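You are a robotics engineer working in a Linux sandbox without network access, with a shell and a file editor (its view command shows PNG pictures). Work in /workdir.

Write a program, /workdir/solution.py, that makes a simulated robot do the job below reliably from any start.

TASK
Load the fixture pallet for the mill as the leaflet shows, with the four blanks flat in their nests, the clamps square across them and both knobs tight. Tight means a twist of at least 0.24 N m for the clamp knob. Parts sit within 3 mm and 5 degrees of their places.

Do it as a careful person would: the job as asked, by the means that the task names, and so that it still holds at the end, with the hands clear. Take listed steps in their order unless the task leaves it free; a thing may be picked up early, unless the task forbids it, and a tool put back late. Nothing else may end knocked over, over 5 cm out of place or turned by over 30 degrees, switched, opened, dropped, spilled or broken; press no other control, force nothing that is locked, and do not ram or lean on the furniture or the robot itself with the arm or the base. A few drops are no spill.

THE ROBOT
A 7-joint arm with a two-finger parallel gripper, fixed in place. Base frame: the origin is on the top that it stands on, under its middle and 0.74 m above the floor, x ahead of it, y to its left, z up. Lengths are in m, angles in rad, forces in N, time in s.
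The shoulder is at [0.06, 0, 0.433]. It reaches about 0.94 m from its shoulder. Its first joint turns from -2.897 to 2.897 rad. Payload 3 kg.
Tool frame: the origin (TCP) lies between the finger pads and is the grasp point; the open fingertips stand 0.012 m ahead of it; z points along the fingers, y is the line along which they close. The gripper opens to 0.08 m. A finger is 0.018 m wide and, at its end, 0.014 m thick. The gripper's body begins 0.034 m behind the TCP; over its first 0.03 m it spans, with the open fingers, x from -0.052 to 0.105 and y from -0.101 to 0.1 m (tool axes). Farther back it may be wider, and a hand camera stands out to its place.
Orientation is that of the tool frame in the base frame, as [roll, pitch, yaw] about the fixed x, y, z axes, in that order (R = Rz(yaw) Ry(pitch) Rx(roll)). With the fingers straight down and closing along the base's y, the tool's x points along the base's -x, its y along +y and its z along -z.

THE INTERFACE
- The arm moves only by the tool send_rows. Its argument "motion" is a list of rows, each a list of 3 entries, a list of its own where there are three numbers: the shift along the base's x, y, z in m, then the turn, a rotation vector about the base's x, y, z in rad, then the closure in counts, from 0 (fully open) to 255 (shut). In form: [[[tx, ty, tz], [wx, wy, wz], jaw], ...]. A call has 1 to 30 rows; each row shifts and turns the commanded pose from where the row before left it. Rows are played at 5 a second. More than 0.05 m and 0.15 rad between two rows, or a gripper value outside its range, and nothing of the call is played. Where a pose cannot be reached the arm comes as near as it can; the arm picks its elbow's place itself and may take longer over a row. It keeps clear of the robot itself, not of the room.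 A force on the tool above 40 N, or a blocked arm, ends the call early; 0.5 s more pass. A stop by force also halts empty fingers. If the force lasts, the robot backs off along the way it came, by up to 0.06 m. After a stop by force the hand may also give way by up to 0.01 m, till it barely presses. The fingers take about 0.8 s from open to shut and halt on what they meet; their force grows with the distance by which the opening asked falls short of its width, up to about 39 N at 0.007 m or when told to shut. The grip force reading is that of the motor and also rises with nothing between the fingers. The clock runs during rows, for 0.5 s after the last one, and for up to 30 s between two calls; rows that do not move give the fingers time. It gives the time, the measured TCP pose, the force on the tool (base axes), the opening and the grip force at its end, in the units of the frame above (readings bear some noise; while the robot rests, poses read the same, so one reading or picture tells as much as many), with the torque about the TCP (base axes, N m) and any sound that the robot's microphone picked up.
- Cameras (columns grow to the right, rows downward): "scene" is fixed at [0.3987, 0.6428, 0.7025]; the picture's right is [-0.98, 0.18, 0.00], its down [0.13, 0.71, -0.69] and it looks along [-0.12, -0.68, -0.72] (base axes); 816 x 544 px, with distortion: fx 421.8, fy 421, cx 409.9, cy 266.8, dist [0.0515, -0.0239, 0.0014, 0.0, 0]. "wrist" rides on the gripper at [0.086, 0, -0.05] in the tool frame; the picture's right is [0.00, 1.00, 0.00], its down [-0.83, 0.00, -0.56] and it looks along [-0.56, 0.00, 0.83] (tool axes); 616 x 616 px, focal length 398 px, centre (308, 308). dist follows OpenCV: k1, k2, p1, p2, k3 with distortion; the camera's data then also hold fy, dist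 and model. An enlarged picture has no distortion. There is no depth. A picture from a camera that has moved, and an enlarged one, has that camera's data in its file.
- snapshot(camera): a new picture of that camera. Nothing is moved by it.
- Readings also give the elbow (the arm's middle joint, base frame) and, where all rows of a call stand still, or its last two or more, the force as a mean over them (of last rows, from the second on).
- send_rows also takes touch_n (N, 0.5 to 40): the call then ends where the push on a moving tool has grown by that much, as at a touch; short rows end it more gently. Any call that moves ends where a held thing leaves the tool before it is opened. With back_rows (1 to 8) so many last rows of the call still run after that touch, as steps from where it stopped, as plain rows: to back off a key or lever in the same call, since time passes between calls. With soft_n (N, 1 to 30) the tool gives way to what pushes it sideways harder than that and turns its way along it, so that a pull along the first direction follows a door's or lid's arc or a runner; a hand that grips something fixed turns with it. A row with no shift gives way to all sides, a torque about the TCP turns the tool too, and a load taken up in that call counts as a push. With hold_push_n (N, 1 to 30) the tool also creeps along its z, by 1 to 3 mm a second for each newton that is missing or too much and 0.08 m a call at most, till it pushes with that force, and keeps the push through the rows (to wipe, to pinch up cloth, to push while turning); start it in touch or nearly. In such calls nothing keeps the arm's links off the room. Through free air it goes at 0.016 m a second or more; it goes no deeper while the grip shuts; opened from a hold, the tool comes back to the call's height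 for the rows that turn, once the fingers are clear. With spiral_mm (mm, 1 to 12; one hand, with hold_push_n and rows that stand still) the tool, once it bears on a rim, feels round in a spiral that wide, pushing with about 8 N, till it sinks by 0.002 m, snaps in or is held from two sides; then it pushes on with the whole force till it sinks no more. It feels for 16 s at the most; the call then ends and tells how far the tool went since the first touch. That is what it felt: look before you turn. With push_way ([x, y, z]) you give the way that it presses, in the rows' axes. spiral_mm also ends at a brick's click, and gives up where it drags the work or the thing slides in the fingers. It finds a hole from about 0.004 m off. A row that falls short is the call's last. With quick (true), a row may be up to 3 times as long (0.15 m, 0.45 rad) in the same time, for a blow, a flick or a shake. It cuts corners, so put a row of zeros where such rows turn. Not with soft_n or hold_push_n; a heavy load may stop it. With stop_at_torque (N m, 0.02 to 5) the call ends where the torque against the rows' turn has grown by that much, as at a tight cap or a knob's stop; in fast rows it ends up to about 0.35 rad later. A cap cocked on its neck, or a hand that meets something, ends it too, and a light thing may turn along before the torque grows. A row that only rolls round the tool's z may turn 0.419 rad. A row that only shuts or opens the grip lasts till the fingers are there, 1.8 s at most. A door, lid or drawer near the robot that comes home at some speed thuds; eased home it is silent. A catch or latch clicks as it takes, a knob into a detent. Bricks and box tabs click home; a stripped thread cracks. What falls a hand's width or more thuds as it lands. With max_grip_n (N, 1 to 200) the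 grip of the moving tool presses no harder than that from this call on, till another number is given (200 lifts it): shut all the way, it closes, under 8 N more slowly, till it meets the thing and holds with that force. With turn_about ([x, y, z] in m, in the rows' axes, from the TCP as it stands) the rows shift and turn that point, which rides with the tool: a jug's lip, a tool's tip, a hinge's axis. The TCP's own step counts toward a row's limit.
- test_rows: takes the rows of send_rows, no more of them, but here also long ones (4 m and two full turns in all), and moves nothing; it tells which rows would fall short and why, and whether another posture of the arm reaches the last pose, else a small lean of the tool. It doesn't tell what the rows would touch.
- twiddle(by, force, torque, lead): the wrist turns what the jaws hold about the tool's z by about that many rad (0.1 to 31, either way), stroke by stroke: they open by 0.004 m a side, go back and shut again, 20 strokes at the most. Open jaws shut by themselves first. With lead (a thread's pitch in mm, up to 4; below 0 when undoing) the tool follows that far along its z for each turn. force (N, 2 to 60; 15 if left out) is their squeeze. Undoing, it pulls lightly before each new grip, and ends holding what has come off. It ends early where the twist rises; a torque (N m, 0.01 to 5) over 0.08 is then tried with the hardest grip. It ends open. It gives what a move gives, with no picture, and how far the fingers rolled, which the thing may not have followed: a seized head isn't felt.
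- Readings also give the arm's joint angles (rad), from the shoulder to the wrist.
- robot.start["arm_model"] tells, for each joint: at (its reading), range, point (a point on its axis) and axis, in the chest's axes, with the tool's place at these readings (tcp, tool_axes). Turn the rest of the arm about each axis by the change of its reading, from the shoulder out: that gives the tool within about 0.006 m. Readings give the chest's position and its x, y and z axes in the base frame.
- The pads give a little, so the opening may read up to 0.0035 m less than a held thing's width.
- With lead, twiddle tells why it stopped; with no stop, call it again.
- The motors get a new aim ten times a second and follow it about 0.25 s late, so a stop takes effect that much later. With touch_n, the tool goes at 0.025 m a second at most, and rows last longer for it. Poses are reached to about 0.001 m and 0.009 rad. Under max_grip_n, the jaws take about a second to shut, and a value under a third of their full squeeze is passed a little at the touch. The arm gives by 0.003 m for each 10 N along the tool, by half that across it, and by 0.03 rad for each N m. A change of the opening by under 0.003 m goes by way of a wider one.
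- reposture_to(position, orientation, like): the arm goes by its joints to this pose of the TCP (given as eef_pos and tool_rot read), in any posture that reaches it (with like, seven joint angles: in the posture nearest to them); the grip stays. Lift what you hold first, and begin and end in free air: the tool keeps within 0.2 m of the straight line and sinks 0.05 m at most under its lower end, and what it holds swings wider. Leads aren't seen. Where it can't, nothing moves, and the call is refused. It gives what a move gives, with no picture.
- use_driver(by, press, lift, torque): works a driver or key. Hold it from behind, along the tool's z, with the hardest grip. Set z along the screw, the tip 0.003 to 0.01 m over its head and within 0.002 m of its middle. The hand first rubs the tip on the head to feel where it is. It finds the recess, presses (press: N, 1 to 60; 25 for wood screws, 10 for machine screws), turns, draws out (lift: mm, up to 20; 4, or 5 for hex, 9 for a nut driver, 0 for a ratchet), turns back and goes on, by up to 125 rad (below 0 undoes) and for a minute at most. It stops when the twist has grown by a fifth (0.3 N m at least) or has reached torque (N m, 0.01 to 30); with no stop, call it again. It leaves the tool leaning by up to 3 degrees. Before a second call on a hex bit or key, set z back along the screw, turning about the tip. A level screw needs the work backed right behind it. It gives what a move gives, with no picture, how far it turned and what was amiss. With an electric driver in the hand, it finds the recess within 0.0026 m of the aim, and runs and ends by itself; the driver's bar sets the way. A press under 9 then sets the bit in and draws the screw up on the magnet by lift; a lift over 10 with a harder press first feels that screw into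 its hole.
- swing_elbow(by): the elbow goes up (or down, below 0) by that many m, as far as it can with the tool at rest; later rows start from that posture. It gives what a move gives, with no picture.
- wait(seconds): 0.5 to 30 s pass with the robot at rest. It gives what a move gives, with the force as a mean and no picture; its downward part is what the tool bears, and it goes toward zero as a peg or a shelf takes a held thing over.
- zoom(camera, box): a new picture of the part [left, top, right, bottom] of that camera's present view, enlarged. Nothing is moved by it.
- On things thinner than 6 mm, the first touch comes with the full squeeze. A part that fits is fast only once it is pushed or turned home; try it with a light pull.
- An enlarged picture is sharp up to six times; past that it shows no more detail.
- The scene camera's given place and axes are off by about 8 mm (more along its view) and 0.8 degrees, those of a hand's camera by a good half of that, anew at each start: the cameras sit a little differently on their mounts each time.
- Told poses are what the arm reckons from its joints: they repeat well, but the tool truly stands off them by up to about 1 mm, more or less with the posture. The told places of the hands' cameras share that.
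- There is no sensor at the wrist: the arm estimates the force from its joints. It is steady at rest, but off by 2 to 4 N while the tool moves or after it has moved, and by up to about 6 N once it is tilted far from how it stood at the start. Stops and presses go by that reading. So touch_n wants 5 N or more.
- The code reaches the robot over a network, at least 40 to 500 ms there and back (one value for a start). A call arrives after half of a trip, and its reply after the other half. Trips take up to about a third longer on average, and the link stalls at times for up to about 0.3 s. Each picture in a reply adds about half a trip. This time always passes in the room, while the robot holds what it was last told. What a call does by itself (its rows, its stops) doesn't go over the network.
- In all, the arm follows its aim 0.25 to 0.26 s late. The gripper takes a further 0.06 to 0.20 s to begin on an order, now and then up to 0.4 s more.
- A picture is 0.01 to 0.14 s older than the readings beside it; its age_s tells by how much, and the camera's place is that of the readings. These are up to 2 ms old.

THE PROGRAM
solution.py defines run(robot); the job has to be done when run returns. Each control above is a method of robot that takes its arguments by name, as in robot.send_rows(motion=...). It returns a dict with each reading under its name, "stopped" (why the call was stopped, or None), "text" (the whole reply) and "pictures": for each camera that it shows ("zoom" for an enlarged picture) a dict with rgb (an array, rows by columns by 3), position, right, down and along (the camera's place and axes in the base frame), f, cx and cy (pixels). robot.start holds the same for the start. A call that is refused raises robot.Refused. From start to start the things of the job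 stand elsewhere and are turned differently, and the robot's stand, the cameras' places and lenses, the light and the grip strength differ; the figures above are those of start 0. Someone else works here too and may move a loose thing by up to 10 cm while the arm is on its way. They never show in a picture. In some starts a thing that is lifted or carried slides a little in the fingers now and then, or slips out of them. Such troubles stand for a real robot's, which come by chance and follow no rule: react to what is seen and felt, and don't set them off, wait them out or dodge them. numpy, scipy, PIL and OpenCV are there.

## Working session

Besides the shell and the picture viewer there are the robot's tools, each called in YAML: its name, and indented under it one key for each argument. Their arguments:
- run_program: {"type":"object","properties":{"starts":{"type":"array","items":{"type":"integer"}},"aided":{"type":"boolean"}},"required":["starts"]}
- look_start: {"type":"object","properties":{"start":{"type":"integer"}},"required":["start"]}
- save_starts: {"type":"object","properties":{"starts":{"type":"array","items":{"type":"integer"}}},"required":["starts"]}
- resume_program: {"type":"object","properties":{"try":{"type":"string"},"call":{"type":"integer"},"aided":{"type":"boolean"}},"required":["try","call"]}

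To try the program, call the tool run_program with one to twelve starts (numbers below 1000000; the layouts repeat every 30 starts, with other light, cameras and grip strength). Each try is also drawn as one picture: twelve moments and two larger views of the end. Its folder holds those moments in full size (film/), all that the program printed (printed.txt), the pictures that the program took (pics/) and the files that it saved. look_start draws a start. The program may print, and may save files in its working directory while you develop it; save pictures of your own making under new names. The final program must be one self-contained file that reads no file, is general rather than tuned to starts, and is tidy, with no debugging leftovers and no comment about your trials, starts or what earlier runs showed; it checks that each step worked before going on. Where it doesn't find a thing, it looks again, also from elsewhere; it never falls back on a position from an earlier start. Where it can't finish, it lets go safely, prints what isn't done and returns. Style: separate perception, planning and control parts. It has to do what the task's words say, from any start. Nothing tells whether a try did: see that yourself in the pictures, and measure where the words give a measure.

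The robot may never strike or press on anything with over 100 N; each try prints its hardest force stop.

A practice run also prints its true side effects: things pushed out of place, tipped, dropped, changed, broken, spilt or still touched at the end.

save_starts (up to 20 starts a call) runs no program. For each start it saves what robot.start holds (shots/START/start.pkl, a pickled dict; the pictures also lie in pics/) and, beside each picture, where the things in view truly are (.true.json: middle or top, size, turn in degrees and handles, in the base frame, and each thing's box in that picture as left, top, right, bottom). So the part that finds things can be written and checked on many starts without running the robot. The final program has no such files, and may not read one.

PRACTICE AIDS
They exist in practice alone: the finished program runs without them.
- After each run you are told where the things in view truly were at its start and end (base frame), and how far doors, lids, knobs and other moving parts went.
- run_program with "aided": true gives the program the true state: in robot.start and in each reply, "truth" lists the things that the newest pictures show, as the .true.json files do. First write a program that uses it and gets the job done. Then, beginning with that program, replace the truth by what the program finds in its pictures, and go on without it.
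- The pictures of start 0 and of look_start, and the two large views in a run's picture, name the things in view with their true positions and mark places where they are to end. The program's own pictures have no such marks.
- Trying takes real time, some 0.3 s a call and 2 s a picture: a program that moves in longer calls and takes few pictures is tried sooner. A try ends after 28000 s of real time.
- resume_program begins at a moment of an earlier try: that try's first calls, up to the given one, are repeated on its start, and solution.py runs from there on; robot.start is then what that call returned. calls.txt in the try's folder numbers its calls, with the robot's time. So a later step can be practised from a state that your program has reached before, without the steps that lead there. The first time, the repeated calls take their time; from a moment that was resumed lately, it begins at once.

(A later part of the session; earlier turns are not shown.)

run_program:
  starts: [152,153,156,159,162]

```text
start 152: the program ran to its end; ended at 1338 s after 528 calls; force stops 0; side effects: none; picture: runs/057_start152/film.png
truly, at the start (base frame, m): nest bar middle [0.284, -0.322, 0.009], turned -87.0 degrees; nest bar middle [0.227, -0.381, 0.009], turned 87.0 degrees; bar blank middle [0.787, -0.232, 0.018], turned 179.0 degrees; bar blank middle [0.786, -0.296, 0.018], turned 179.0 degrees; bar blank middle [0.784, -0.359, 0.018], turned 179.0 degrees; bar blank middle [0.783, -0.423, 0.018], turned 179.0 degrees; dowel pin middle [0.632, -0.168, 0.019], turned 142.0 degrees; dowel pin middle [0.6, -0.143, 0.019], turned 142.0 degrees; dowel pin middle [0.569, -0.119, 0.019], turned 142.0 degrees; dowel pin middle [0.537, -0.094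, 0.019], turned 142.0 degrees; setting post middle [0.479, -0.179, 0.019], turned 164.0 degrees; bridge clamp middle [0.273, -0.11, 0.007], turned 177.0 degrees; thrust collar middle [0.449, -0.125, 0.005], turned -168.0 degrees; bridge clamp middle [0.123, -0.244, 0.007], turned -161.0 degrees; thrust collar middle [0.387, -0.125, 0.005], turned 161.0 degrees; clamp knob middle [0.148, -0.435, 0.011], turned -178.0 degrees
truly, at the end (base frame, m): nest bar middle [0.5, -0.237, 0.029], turned 0.0 degrees; nest bar middle [0.499, -0.383, 0.029], turned 180.0 degrees; bar blank middle [0.402, -0.31, 0.038], turned 90.0 degrees; bar blank middle [0.46, -0.309, 0.038], turned 90.0 degrees; bar blank middle [0.539, -0.31, 0.038], turned 90.0 degrees; bar blank middle [0.598, -0.309, 0.038], turned 90.0 degrees; dowel pin middle [0.37, -0.382, 0.02], turned 93.0 degrees; dowel pin middle [0.63, -0.383, 0.02], turned 124.0 degrees; dowel pin middle [0.37, -0.237, 0.02], turned 122.0 degrees; setting post middle [0.5, -0.31, 0.031], turned 164.0 degrees; bridge clamp middle [0.57, -0.31, 0.051], turned 179.0 degrees; bridge clamp middle [0.432, -0.31, 0.051], turned 180.0 degrees; thrust collar middle [0.569, -0.311, 0.063], turned 152.0 degrees; clamp knob middle [0.569, -0.31, 0.079], turned -121.0 degrees; clamp knob middle [0.431, -0.31, 0.079], turned -104.0 degrees; fixture pallet middle [0.5, -0.31, 0.038], turned 180.0 degrees
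Setback: the nest bar is not where it was.
Setback: the nest bar is not in the fingers.
Setback: the nest bar could not be reached by the fingers.
The pallet is loaded and both knobs are tight.

start 153: the program ran to its end; ended at 1417 s after 524 calls; force stops 0; side effects: none; picture: runs/057_start153/film.png
truly, at the start (base frame, m): nest bar middle [0.414, -0.008, 0.009], turned -49.0 degrees; nest bar middle [0.401, -0.083, 0.009], turned 138.0 degrees; bar blank middle [0.703, 0.448, 0.018], turned -138.0 degrees; bar blank middle [0.745, 0.401, 0.018], turned -138.0 degrees; bar blank middle [0.788, 0.354, 0.018], turned -138.0 degrees; bar blank middle [0.831, 0.306, 0.018], turned -138.0 degrees; dowel pin middle [0.554, 0.323, 0.019], turned -164.0 degrees; dowel pin middle [0.515, 0.311, 0.019], turned -164.0 degrees; dowel pin middle [0.477, 0.3, 0.019], turned -164.0 degrees; dowel pin middle [0.438, 0.289, 0.019], turned -164.0 degrees; setting post middle [0.437, 0.204, 0.019], turned -116.0 degrees; bridge clamp middle [0.223, 0.128, 0.007], turned -114.0 degrees; thrust collar middle [0.37, 0.186, 0.005], turned -122.0 degrees; bridge clamp middle [0.194, 0.003, 0.007], turned -147.0 degrees; thrust collar middle [0.344, 0.242, 0.005], turned -113.0 degrees; clamp knob middle [0.268, -0.101, 0.011], turned -159.0 degrees
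truly, at the end (base frame, m): nest bar middle [0.516, 0.185, 0.029], turned 47.0 degrees; nest bar middle [0.621, 0.084, 0.029], turned -134.0 degrees; bar blank middle [0.501, 0.064, 0.038], turned 137.0 degrees; bar blank middle [0.54, 0.106, 0.038], turned 137.0 degrees; bar blank middle [0.595, 0.164, 0.038], turned 137.0 degrees; bar blank middle [0.636, 0.207, 0.038], turned 136.0 degrees; dowel pin middle [0.605, 0.279, 0.02], turned -165.0 degrees; dowel pin middle [0.426, 0.09, 0.02], turned -178.0 degrees; dowel pin middle [0.71, 0.179, 0.02], turned -178.0 degrees; dowel pin middle [0.531, -0.01, 0.02], turned 133.0 degrees; setting post middle [0.568, 0.134, 0.031], turned -130.0 degrees; bridge clamp middle [0.616, 0.185, 0.051], turned -134.0 degrees; thrust collar middle [0.521, 0.085, 0.063], turned -142.0 degrees; bridge clamp middle [0.521, 0.085, 0.051], turned -133.0 degrees; thrust collar middle [0.616, 0.185, 0.063], turned -142.0 degrees; clamp knob middle [0.521, 0.085, 0.079], turned -87.0 degrees
Setback: the nest bar is not in the fingers.
Setback: the nest bar is not where it was.
Setback: the blank is not in the fingers.
The pallet is loaded and both knobs are tight.

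start 156: the program ran to its end; ended at 1198 s after 504 calls; force stops 0; side effects: none; picture: runs/057_start156/film.png
truly, at the start (base frame, m): nest bar middle [0.422, -0.009, 0.009], turned -51.0 degrees; nest bar middle [0.377, -0.054, 0.009], turned 138.0 degrees; bar blank middle [0.628, 0.466, 0.018], turned -132.0 degrees; bar blank middle [0.675, 0.423, 0.018], turned -132.0 degrees; bar blank middle [0.723, 0.381, 0.018], turned -132.0 degrees; bar blank middle [0.77, 0.339, 0.018], turned -132.0 degrees; dowel pin middle [0.552, 0.348, 0.019], turned -143.0 degrees; dowel pin middle [0.52, 0.324, 0.019], turned -143.0 degrees; dowel pin middle [0.488, 0.3, 0.019], turned -143.0 degrees; dowel pin middle [0.456, 0.276, 0.019], turned -143.0 degrees; setting post middle [0.413, 0.227, 0.019], turned -162.0 degrees; bridge clamp middle [0.193, 0.094, 0.007], turned -131.0 degrees; thrust collar middle [0.362, 0.202, 0.005], turned -137.0 degrees; bridge clamp middle [0.224, -0.064, 0.007], turned -160.0 degrees; thrust collar middle [0.39, 0.144, 0.005], turned -120.0 degrees; clamp knob middle [0.302, -0.106, 0.011], turned -151.0 degrees
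truly, at the end (base frame, m): nest bar middle [0.521, 0.186, 0.029], turned 45.0 degrees; nest bar middle [0.624, 0.082, 0.029], turned -135.0 degrees; bar blank middle [0.503, 0.064, 0.038], turned 135.0 degrees; bar blank middle [0.544, 0.106, 0.038], turned 135.0 degrees; bar blank middle [0.6, 0.163, 0.038], turned 135.0 degrees; bar blank middle [0.642, 0.204, 0.038], turned 135.0 degrees; dowel pin middle [0.429, 0.094, 0.02], turned -165.0 degrees; dowel pin middle [0.613, 0.278, 0.02], turned -148.0 degrees; dowel pin middle [0.716, 0.174, 0.02], turned -167.0 degrees; dowel pin middle [0.531, -0.009, 0.02], turned 146.0 degrees; setting post middle [0.573, 0.134, 0.031], turned -176.0 degrees; bridge clamp middle [0.524, 0.085, 0.051], turned -135.0 degrees; thrust collar middle [0.622, 0.183, 0.063], turned -155.0 degrees; bridge clamp middle [0.622, 0.183, 0.051], turned -135.0 degrees; thrust collar middle [0.524, 0.085, 0.063], turned -119.0 degrees; clamp knob middle [0.523, 0.086, 0.079], turned 121.0 degrees
Setback: the clamp knob is not in the fingers.
The pallet is loaded and both knobs are tight.

start 159: the program ran to its end; ended at 1180 s after 463 calls; force stops 0; side effects: none; picture: runs/057_start159/film.png
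truly, at the start (base frame, m): nest bar middle [0.411, -0.002, 0.009], turned -47.0 degrees; nest bar middle [0.38, -0.045, 0.009], turned 133.0 degrees; bar blank middle [0.729, 0.424, 0.018], turned -145.0 degrees; bar blank middle [0.765, 0.372, 0.018], turned -145.0 degrees; bar blank middle [0.802, 0.32, 0.018], turned -145.0 degrees; bar blank middle [0.838, 0.267, 0.018], turned -145.0 degrees; dowel pin middle [0.574, 0.332, 0.019], turned -138.0 degrees; dowel pin middle [0.544, 0.305, 0.019], turned -138.0 degrees; dowel pin middle [0.515, 0.278, 0.019], turned -138.0 degrees; dowel pin middle [0.485, 0.251, 0.019], turned -138.0 degrees; setting post middle [0.453, 0.213, 0.019], turned -139.0 degrees; bridge clamp middle [0.236, 0.081, 0.007], turned -121.0 degrees; thrust collar middle [0.411, 0.271, 0.005], turned -110.0 degrees; bridge clamp middle [0.236, -0.087, 0.007], turned -147.0 degrees; thrust collar middle [0.372, 0.14, 0.005], turned -134.0 degrees; clamp knob middle [0.325, -0.138, 0.011], turned -115.0 degrees
truly, at the end (base frame, m): nest bar middle [0.521, 0.186, 0.029], turned 45.0 degrees; nest bar middle [0.624, 0.083, 0.029], turned -135.0 degrees; bar blank middle [0.502, 0.066, 0.038], turned 135.0 degrees; bar blank middle [0.544, 0.107, 0.038], turned 135.0 degrees; bar blank middle [0.6, 0.163, 0.038], turned 135.0 degrees; bar blank middle [0.641, 0.204, 0.038], turned 135.0 degrees; dowel pin middle [0.532, -0.009, 0.02], turned 165.0 degrees; dowel pin middle [0.716, 0.175, 0.02], turned -152.0 degrees; dowel pin middle [0.429, 0.094, 0.02], turned -147.0 degrees; dowel pin middle [0.613, 0.277, 0.02], turned -135.0 degrees; setting post middle [0.573, 0.135, 0.031], turned -154.0 degrees; bridge clamp middle [0.622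, 0.183, 0.051], turned -135.0 degrees; thrust collar middle [0.622, 0.184, 0.063], turned -129.0 degrees; bridge clamp middle [0.524, 0.086, 0.051], turned -135.0 degrees; thrust collar middle [0.524, 0.086, 0.063], turned -147.0 degrees; clamp knob middle [0.524, 0.086, 0.079], turned -34.0 degrees
Setback: the bridge clamp is not in the fingers.
The pallet is loaded and both knobs are tight.

start 162: the program ran to its end; ended at 1066 s after 455 calls; force stops 0; side effects: none; picture: runs/057_start162/film.png
truly, at the start (base frame, m): nest bar middle [0.431, -0.004, 0.009], turned -46.0 degrees; nest bar middle [0.394, -0.052, 0.009], turned 131.0 degrees; bar blank middle [0.644, 0.44, 0.018], turned -130.0 degrees; bar blank middle [0.693, 0.398, 0.018], turned -130.0 degrees; bar blank middle [0.742, 0.357, 0.018], turned -130.0 degrees; bar blank middle [0.79, 0.316, 0.018], turned -130.0 degrees; dowel pin middle [0.57, 0.325, 0.019], turned -133.0 degrees; dowel pin middle [0.543, 0.296, 0.019], turned -133.0 degrees; dowel pin middle [0.516, 0.266, 0.019], turned -133.0 degrees; dowel pin middle [0.489, 0.237, 0.019], turned -133.0 degrees; setting post middle [0.404, 0.239, 0.019], turned -135.0 degrees; bridge clamp middle [0.242, 0.162, 0.007], turned -140.0 degrees; thrust collar middle [0.374, 0.199, 0.005], turned -117.0 degrees; bridge clamp middle [0.223, 0.002, 0.007], turned -115.0 degrees; thrust collar middle [0.412, 0.171, 0.005], turned -98.0 degrees; clamp knob middle [0.245, -0.073, 0.011], turned -169.0 degrees
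truly, at the end (base frame, m): nest bar middle [0.521, 0.186, 0.029], turned 45.0 degrees; nest bar middle [0.623, 0.082, 0.029], turned -135.0 degrees; bar blank middle [0.502, 0.065, 0.038], turned 135.0 degrees; bar blank middle [0.544, 0.107, 0.038], turned 135.0 degrees; bar blank middle [0.601, 0.162, 0.038], turned 135.0 degrees; bar blank middle [0.641, 0.204, 0.038], turned 135.0 degrees; dowel pin middle [0.613, 0.277, 0.02], turned -135.0 degrees; dowel pin middle [0.429, 0.094, 0.02], turned -150.0 degrees; dowel pin middle [0.716, 0.174, 0.02], turned -150.0 degrees; dowel pin middle [0.531, -0.009, 0.02], turned 179.0 degrees; setting post middle [0.573, 0.134, 0.031], turned -150.0 degrees; bridge clamp middle [0.622, 0.183, 0.051], turned 45.0 degrees; thrust collar middle [0.622, 0.183, 0.063], turned -102.0 degrees; bridge clamp middle [0.524, 0.085, 0.051], turned -135.0 degrees; thrust collar middle [0.524, 0.086, 0.063], turned -83.0 degrees; clamp knob middle [0.523, 0.086, 0.079], turned -100.0 degrees
The pallet is loaded and both knobs are tight.
```

```bash
cd /workdir; python3 dev/ends.py /tmp/e.png runs/057_*; cat dev/ends.py
```

```text
import sys
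from PIL import Image, ImageDraw
runs=sys.argv[2:]; W=400
im=Image.new('RGB',(W*3,W*((len(runs)+2)//3)))
for k,r in enumerate(runs):
    f=Image.open(r+'/film.png').convert('RGB').crop((760,600,1160,1000)); ImageDraw.Draw(f).text((4,4),r[-7:],fill='red'); im.paste(f,(k%3*W,k//3*W))
im.save(sys.argv[1])
```

View /tmp/e.png

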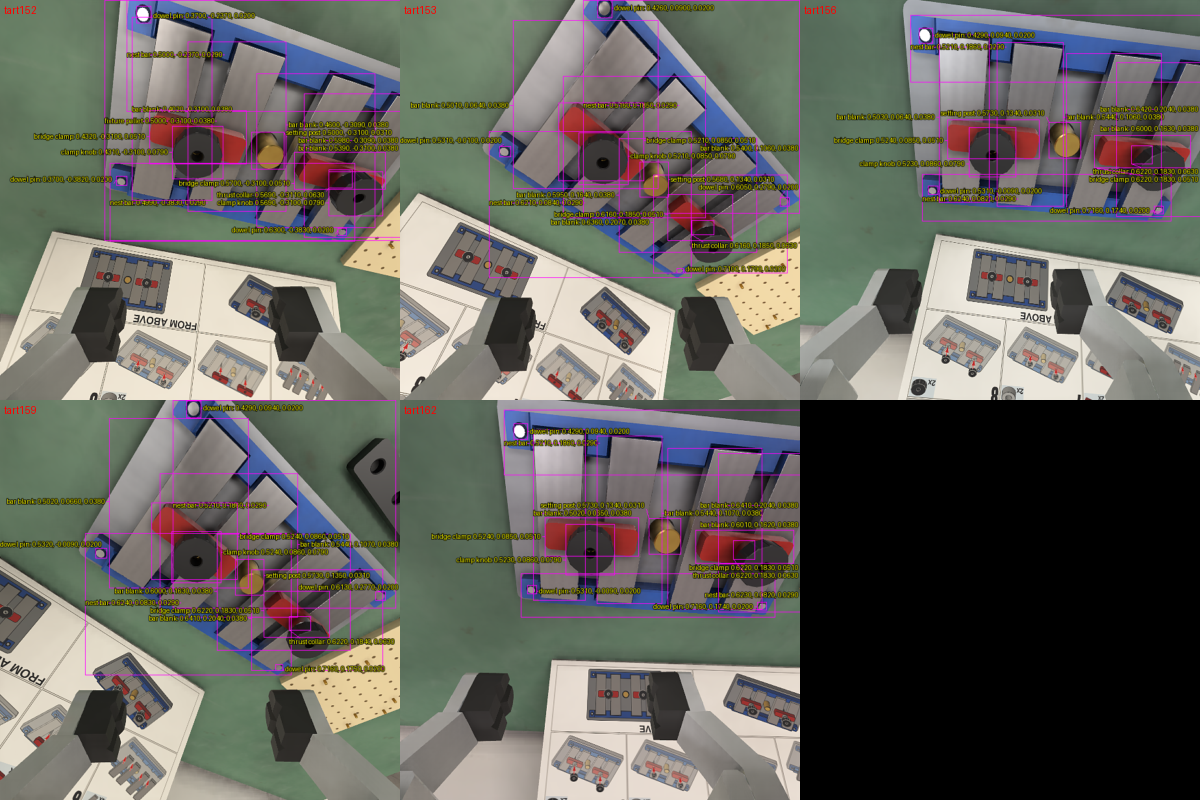

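run_program:
  starts: [165,168,171,174,177]

```text
start 165: the program ran to its end; ended at 1277 s after 518 calls; force stops 0; side effects: none; picture: runs/058_start165/film.png
truly, at the start (base frame, m): nest bar middle [0.424, -0.015, 0.009], turned -47.0 degrees; nest bar middle [0.351, -0.027, 0.009], turned 136.0 degrees; bar blank middle [0.726, 0.463, 0.018], turned -151.0 degrees; bar blank middle [0.757, 0.407, 0.018], turned -151.0 degrees; bar blank middle [0.788, 0.352, 0.018], turned -151.0 degrees; bar blank middle [0.819, 0.296, 0.018], turned -151.0 degrees; dowel pin middle [0.563, 0.337, 0.019], turned -149.0 degrees; dowel pin middle [0.528, 0.316, 0.019], turned -149.0 degrees; dowel pin middle [0.494, 0.296, 0.019], turned -149.0 degrees; dowel pin middle [0.459, 0.275, 0.019], turned -149.0 degrees; setting post middle [0.396, 0.228, 0.019], turned -165.0 degrees; bridge clamp middle [0.191, -0.001, 0.007], turned -127.0 degrees; thrust collar middle [0.393, 0.164, 0.005], turned -129.0 degrees; bridge clamp middle [0.22, -0.059, 0.007], turned -128.0 degrees; thrust collar middle [0.354, 0.137, 0.005], turned -143.0 degrees; clamp knob middle [0.289, -0.075, 0.011], turned -142.0 degrees
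truly, at the end (base frame, m): nest bar middle [0.52, 0.185, 0.029], turned 45.0 degrees; nest bar middle [0.623, 0.081, 0.029], turned -135.0 degrees; bar blank middle [0.599, 0.161, 0.038], turned 135.0 degrees; bar blank middle [0.501, 0.064, 0.038], turned 135.0 degrees; bar blank middle [0.543, 0.106, 0.038], turned 135.0 degrees; bar blank middle [0.641, 0.203, 0.038], turned 135.0 degrees; dowel pin middle [0.612, 0.276, 0.02], turned -149.0 degrees; dowel pin middle [0.428, 0.093, 0.02], turned -165.0 degrees; dowel pin middle [0.715, 0.173, 0.02], turned -169.0 degrees; dowel pin middle [0.53, -0.01, 0.02], turned 146.0 degrees; setting post middle [0.572, 0.133, 0.031], turned -180.0 degrees; bridge clamp middle [0.62, 0.182, 0.051], turned -135.0 degrees; thrust collar middle [0.523, 0.084, 0.063], turned -129.0 degrees; bridge clamp middle [0.523, 0.084, 0.051], turned -135.0 degrees; thrust collar middle [0.621, 0.181, 0.063], turned -156.0 degrees; clamp knob middle [0.522, 0.084, 0.079], turned -84.0 degrees
Setback: the thrust collar is not in the fingers.
The pallet is loaded and both knobs are tight.

start 168: the program ran to its end; ended at 1037 s after 425 calls; force stops 0; side effects: none; picture: runs/058_start168/film.png
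truly, at the start (base frame, m): nest bar middle [0.413, 0.008, 0.009], turned -43.0 degrees; nest bar middle [0.341, -0.008, 0.009], turned 134.0 degrees; bar blank middle [0.727, 0.463, 0.018], turned -154.0 degrees; bar blank middle [0.755, 0.405, 0.018], turned -154.0 degrees; bar blank middle [0.783, 0.348, 0.018], turned -154.0 degrees; bar blank middle [0.811, 0.291, 0.018], turned -154.0 degrees; dowel pin middle [0.54, 0.353, 0.019], turned -149.0 degrees; dowel pin middle [0.505, 0.332, 0.019], turned -149.0 degrees; dowel pin middle [0.471, 0.312, 0.019], turned -149.0 degrees; dowel pin middle [0.437, 0.291, 0.019], turned -149.0 degrees; setting post middle [0.447, 0.191, 0.019], turned -137.0 degrees; bridge clamp middle [0.224, -0.007, 0.007], turned -123.0 degrees; thrust collar middle [0.408, 0.228, 0.005], turned -167.0 degrees; bridge clamp middle [0.268, -0.082, 0.007], turned -129.0 degrees; thrust collar middle [0.402, 0.159, 0.005], turned -150.0 degrees; clamp knob middle [0.34, -0.129, 0.011], turned -147.0 degrees
truly, at the end (base frame, m): nest bar middle [0.521, 0.186, 0.029], turned 45.0 degrees; nest bar middle [0.624, 0.082, 0.029], turned -135.0 degrees; bar blank middle [0.642, 0.204, 0.038], turned 135.0 degrees; bar blank middle [0.544, 0.106, 0.038], turned 135.0 degrees; bar blank middle [0.503, 0.065, 0.038], turned 135.0 degrees; bar blank middle [0.601, 0.162, 0.038], turned 135.0 degrees; dowel pin middle [0.614, 0.277, 0.02], turned -150.0 degrees; dowel pin middle [0.429, 0.094, 0.02], turned -166.0 degrees; dowel pin middle [0.716, 0.174, 0.02], turned 179.0 degrees; dowel pin middle [0.532, -0.009, 0.02], turned 149.0 degrees; setting post middle [0.572, 0.134, 0.031], turned -107.0 degrees; bridge clamp middle [0.524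, 0.085, 0.051], turned -135.0 degrees; thrust collar middle [0.622, 0.182, 0.063], turned -155.0 degrees; bridge clamp middle [0.622, 0.182, 0.051], turned -135.0 degrees; thrust collar middle [0.524, 0.085, 0.063], turned -135.0 degrees; clamp knob middle [0.524, 0.085, 0.079], turned -78.0 degrees
The pallet is loaded and both knobs are tight.

start 171: the program ran to its end; ended at 1105 s after 427 calls; force stops 0; side effects: none; picture: runs/058_start171/film.png
truly, at the start (base frame, m): nest bar middle [0.3, -0.287, 0.009], turned -95.0 degrees; nest bar middle [0.228, -0.317, 0.009], turned 94.0 degrees; bar blank middle [0.797, -0.132, 0.018], turned -170.0 degrees; bar blank middle [0.808, -0.195, 0.018], turned -170.0 degrees; bar blank middle [0.818, -0.258, 0.018], turned -170.0 degrees; bar blank middle [0.829, -0.321, 0.018], turned -170.0 degrees; dowel pin middle [0.642, -0.129, 0.019], turned -168.0 degrees; dowel pin middle [0.603, -0.137, 0.019], turned -168.0 degrees; dowel pin middle [0.564, -0.145, 0.019], turned -168.0 degrees; dowel pin middle [0.525, -0.153, 0.019], turned -168.0 degrees; setting post middle [0.467, -0.164, 0.019], turned 154.0 degrees; bridge clamp middle [0.2, -0.072, 0.007], turned 153.0 degrees; thrust collar middle [0.451, -0.102, 0.005], turned 165.0 degrees; bridge clamp middle [0.102, -0.26, 0.007], turned -173.0 degrees; thrust collar middle [0.363, -0.159, 0.005], turned 162.0 degrees; clamp knob middle [0.163, -0.317, 0.011], turned 166.0 degrees
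truly, at the end (base frame, m): nest bar middle [0.5, -0.237, 0.029], turned 0.0 degrees; nest bar middle [0.5, -0.382, 0.029], turned -180.0 degrees; bar blank middle [0.402, -0.309, 0.038], turned 90.0 degrees; bar blank middle [0.46, -0.309, 0.038], turned 90.0 degrees; bar blank middle [0.54, -0.31, 0.038], turned 90.0 degrees; bar blank middle [0.598, -0.31, 0.038], turned 90.0 degrees; dowel pin middle [0.37, -0.382, 0.02], turned 133.0 degrees; dowel pin middle [0.63, -0.382, 0.02], turned 179.0 degrees; dowel pin middle [0.37, -0.237, 0.02], turned 166.0 degrees; setting post middle [0.5, -0.309, 0.031], turned 139.0 degrees; bridge clamp middle [0.431, -0.31, 0.051], turned 180.0 degrees; thrust collar middle [0.569, -0.31, 0.063], turned 150.0 degrees; bridge clamp middle [0.569, -0.31, 0.051], turned 180.0 degrees; thrust collar middle [0.431, -0.31, 0.063], turned 147.0 degrees; clamp knob middle [0.569, -0.31, 0.079], turned -129.0 degrees; clamp knob middle [0.431, -0.31, 0.079], turned -141.0 degrees
The pallet is loaded and both knobs are tight.

start 174: the program ran to its end; ended at 1018 s after 422 calls; force stops 0; side effects: none; picture: runs/058_start174/film.png
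truly, at the start (base frame, m): nest bar middle [0.391, 0.048, 0.009], turned -44.0 degrees; nest bar middle [0.478, -0.147, 0.009], turned 135.0 degrees; bar blank middle [0.667, 0.432, 0.018], turned -125.0 degrees; bar blank middle [0.72, 0.396, 0.018], turned -125.0 degrees; bar blank middle [0.772, 0.359, 0.018], turned -125.0 degrees; bar blank middle [0.825, 0.323, 0.018], turned -125.0 degrees; dowel pin middle [0.565, 0.34, 0.019], turned -147.0 degrees; dowel pin middle [0.532, 0.319, 0.019], turned -147.0 degrees; dowel pin middle [0.498, 0.297, 0.019], turned -147.0 degrees; dowel pin middle [0.464, 0.276, 0.019], turned -147.0 degrees; setting post middle [0.433, 0.2, 0.019], turned -122.0 degrees; bridge clamp middle [0.268, 0.069, 0.007], turned -117.0 degrees; thrust collar middle [0.399, 0.161, 0.005], turned -139.0 degrees; bridge clamp middle [0.206, -0.035, 0.007], turned -137.0 degrees; thrust collar middle [0.411, 0.246, 0.005], turned -152.0 degrees; clamp knob middle [0.32, -0.143, 0.011], turned -131.0 degrees
truly, at the end (base frame, m): nest bar middle [0.521, 0.186, 0.029], turned 45.0 degrees; nest bar middle [0.623, 0.083, 0.029], turned -135.0 degrees; bar blank middle [0.503, 0.064, 0.038], turned 135.0 degrees; bar blank middle [0.544, 0.106, 0.038], turned 135.0 degrees; bar blank middle [0.6, 0.163, 0.038], turned 135.0 degrees; bar blank middle [0.641, 0.203, 0.038], turned 135.0 degrees; dowel pin middle [0.716, 0.174, 0.02], turned -165.0 degrees; dowel pin middle [0.613, 0.278, 0.02], turned -146.0 degrees; dowel pin middle [0.429, 0.094, 0.02], turned -169.0 degrees; dowel pin middle [0.531, -0.009, 0.02], turned 148.0 degrees; setting post middle [0.573, 0.134, 0.031], turned -137.0 degrees; bridge clamp middle [0.622,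 0.182, 0.051], turned -135.0 degrees; thrust collar middle [0.524, 0.086, 0.063], turned -144.0 degrees; bridge clamp middle [0.523, 0.085, 0.051], turned -135.0 degrees; thrust collar middle [0.622, 0.183, 0.063], turned -167.0 degrees; clamp knob middle [0.523, 0.086, 0.079], turned -59.0 degrees
The pallet is loaded and both knobs are tight.

start 177: the program ran to its end; ended at 1234 s after 437 calls; force stops 0; side effects: none; picture: runs/058_start177/film.png
truly, at the start (base frame, m): nest bar middle [0.308, -0.286, 0.009], turned -91.0 degrees; nest bar middle [0.237, -0.306, 0.009], turned 87.0 degrees; bar blank middle [0.806, -0.186, 0.018], turned 175.0 degrees; bar blank middle [0.801, -0.25, 0.018], turned 175.0 degrees; bar blank middle [0.796, -0.313, 0.018], turned 175.0 degrees; bar blank middle [0.79, -0.377, 0.018], turned 175.0 degrees; dowel pin middle [0.608, -0.12, 0.019], turned 174.0 degrees; dowel pin middle [0.568, -0.116, 0.019], turned 174.0 degrees; dowel pin middle [0.528, -0.112, 0.019], turned 174.0 degrees; dowel pin middle [0.489, -0.108, 0.019], turned 174.0 degrees; setting post middle [0.54, -0.179, 0.019], turned 177.0 degrees; bridge clamp middle [0.228, -0.115, 0.007], turned -171.0 degrees; thrust collar middle [0.441, -0.175, 0.005], turned -156.0 degrees; bridge clamp middle [0.143, -0.219, 0.007], turned -176.0 degrees; thrust collar middle [0.423, -0.091, 0.005], turned 174.0 degrees; clamp knob middle [0.166, -0.304, 0.011], turned -164.0 degrees
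truly, at the end (base frame, m): nest bar middle [0.5, -0.236, 0.029], turned 0.0 degrees; nest bar middle [0.499, -0.382, 0.029], turned 180.0 degrees; bar blank middle [0.401, -0.308, 0.038], turned 90.0 degrees; bar blank middle [0.46, -0.308, 0.038], turned 90.0 degrees; bar blank middle [0.539, -0.31, 0.038], turned 90.0 degrees; bar blank middle [0.598, -0.31, 0.038], turned 89.0 degrees; dowel pin middle [0.63, -0.237, 0.02], turned 169.0 degrees; dowel pin middle [0.629, -0.383, 0.02], turned 146.0 degrees; dowel pin middle [0.369, -0.381, 0.02], turned 124.0 degrees; dowel pin middle [0.37, -0.236, 0.02], turned 146.0 degrees; setting post middle [0.5, -0.309, 0.031], turned 177.0 degrees; bridge clamp middle [0.569, -0.31, 0.051], turned 179.0 degrees; thrust collar middle [0.431, -0.309, 0.063], turned -126.0 degrees; bridge clamp middle [0.431, -0.309, 0.051], turned 180.0 degrees; thrust collar middle [0.569, -0.31, 0.063], turned 158.0 degrees; clamp knob middle [0.431, -0.309, 0.079], turned -107.0 degrees
The pallet is loaded and both knobs are tight.
```

```bash
cd /workdir; python3 dev/ends.py /tmp/e2.png runs/058_*; md5sum solution.py runs/057_*/solution.py runs/058_*/solution.py | cut -c1-32 | sort | uniq -c; awk 'length>120' solution.py | wc -l; grep -nE "open\(|pickle|truth|import " solution.py; grep -n "print(" solution.py; grep -niE "start [0-9]|trial|earlier|debug|TODO" solution.py; ls runs/058_start165 runs/058_start165/film
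```

```text
     11 a2811d4710f935452de42a73a2d6cd9e
0
7:from collections import Counter
8:from dataclasses import dataclass, field, replace
9:from functools import cache, cached_property
10:from itertools import islice, product
12:import cv2
13:import numpy as np
14:from scipy.optimize import least_squares
15:from scipy.spatial.transform import Rotation
1977:                print(f'Setback: {setback}.')
2152:                print(f'Setback: {setback}.')
2198:                print(f'Setback: {setback}.')
2218:            print('Not done: ' + ', '.join(f'{count} x {name}' for name, count in undone.items()) + '.')
2220:            print('The pallet is loaded and both knobs are tight.')
2230:        print(f'Giving up: {trouble}.')
801:    `hints` are sightings in earlier pictures.
runs/058_start165:
calls.txt
film
film.png
pics
printed.txt
solution.py

runs/058_start165/film:
00_0s.png
01_44s.png
02_112s.png
03_162s.png
04_202s.png
05_294s.png
06_365s.png
07_508s.png
08_630s.png
09_946s.png
10_1130s.png
11_1277s.png
```

View /tmp/e2.png

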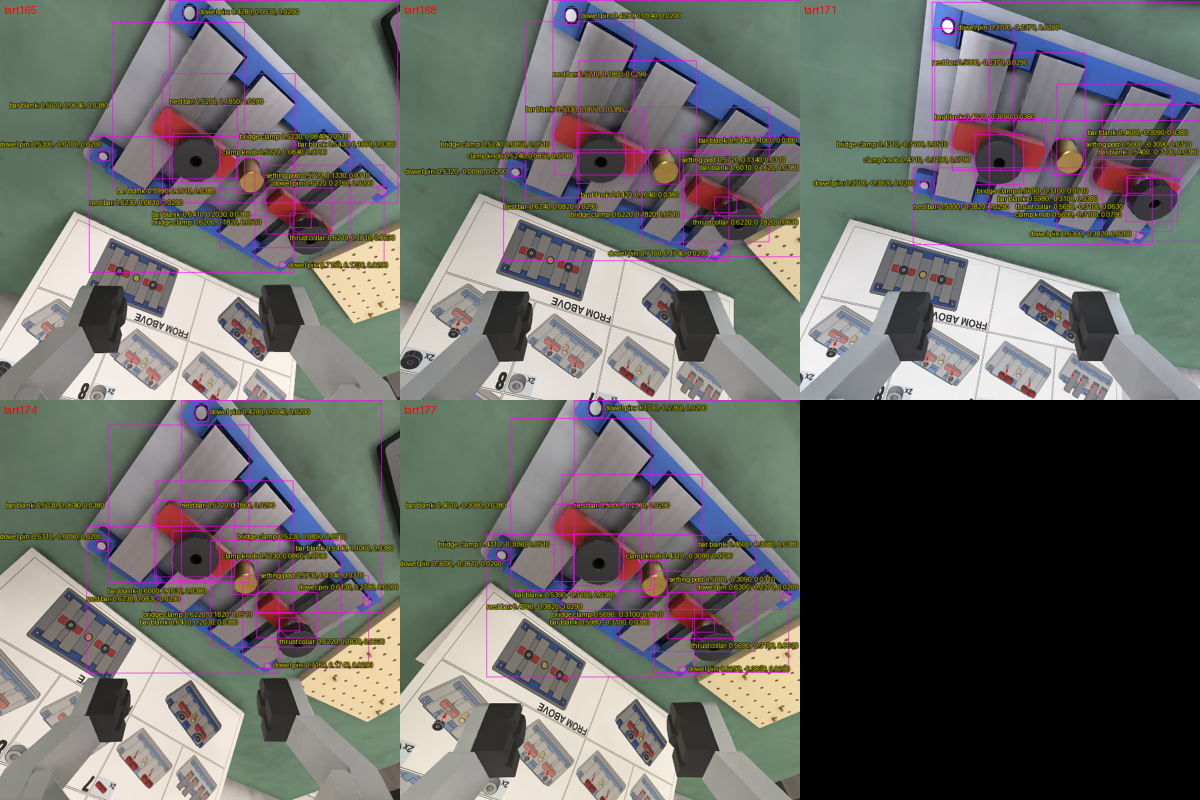

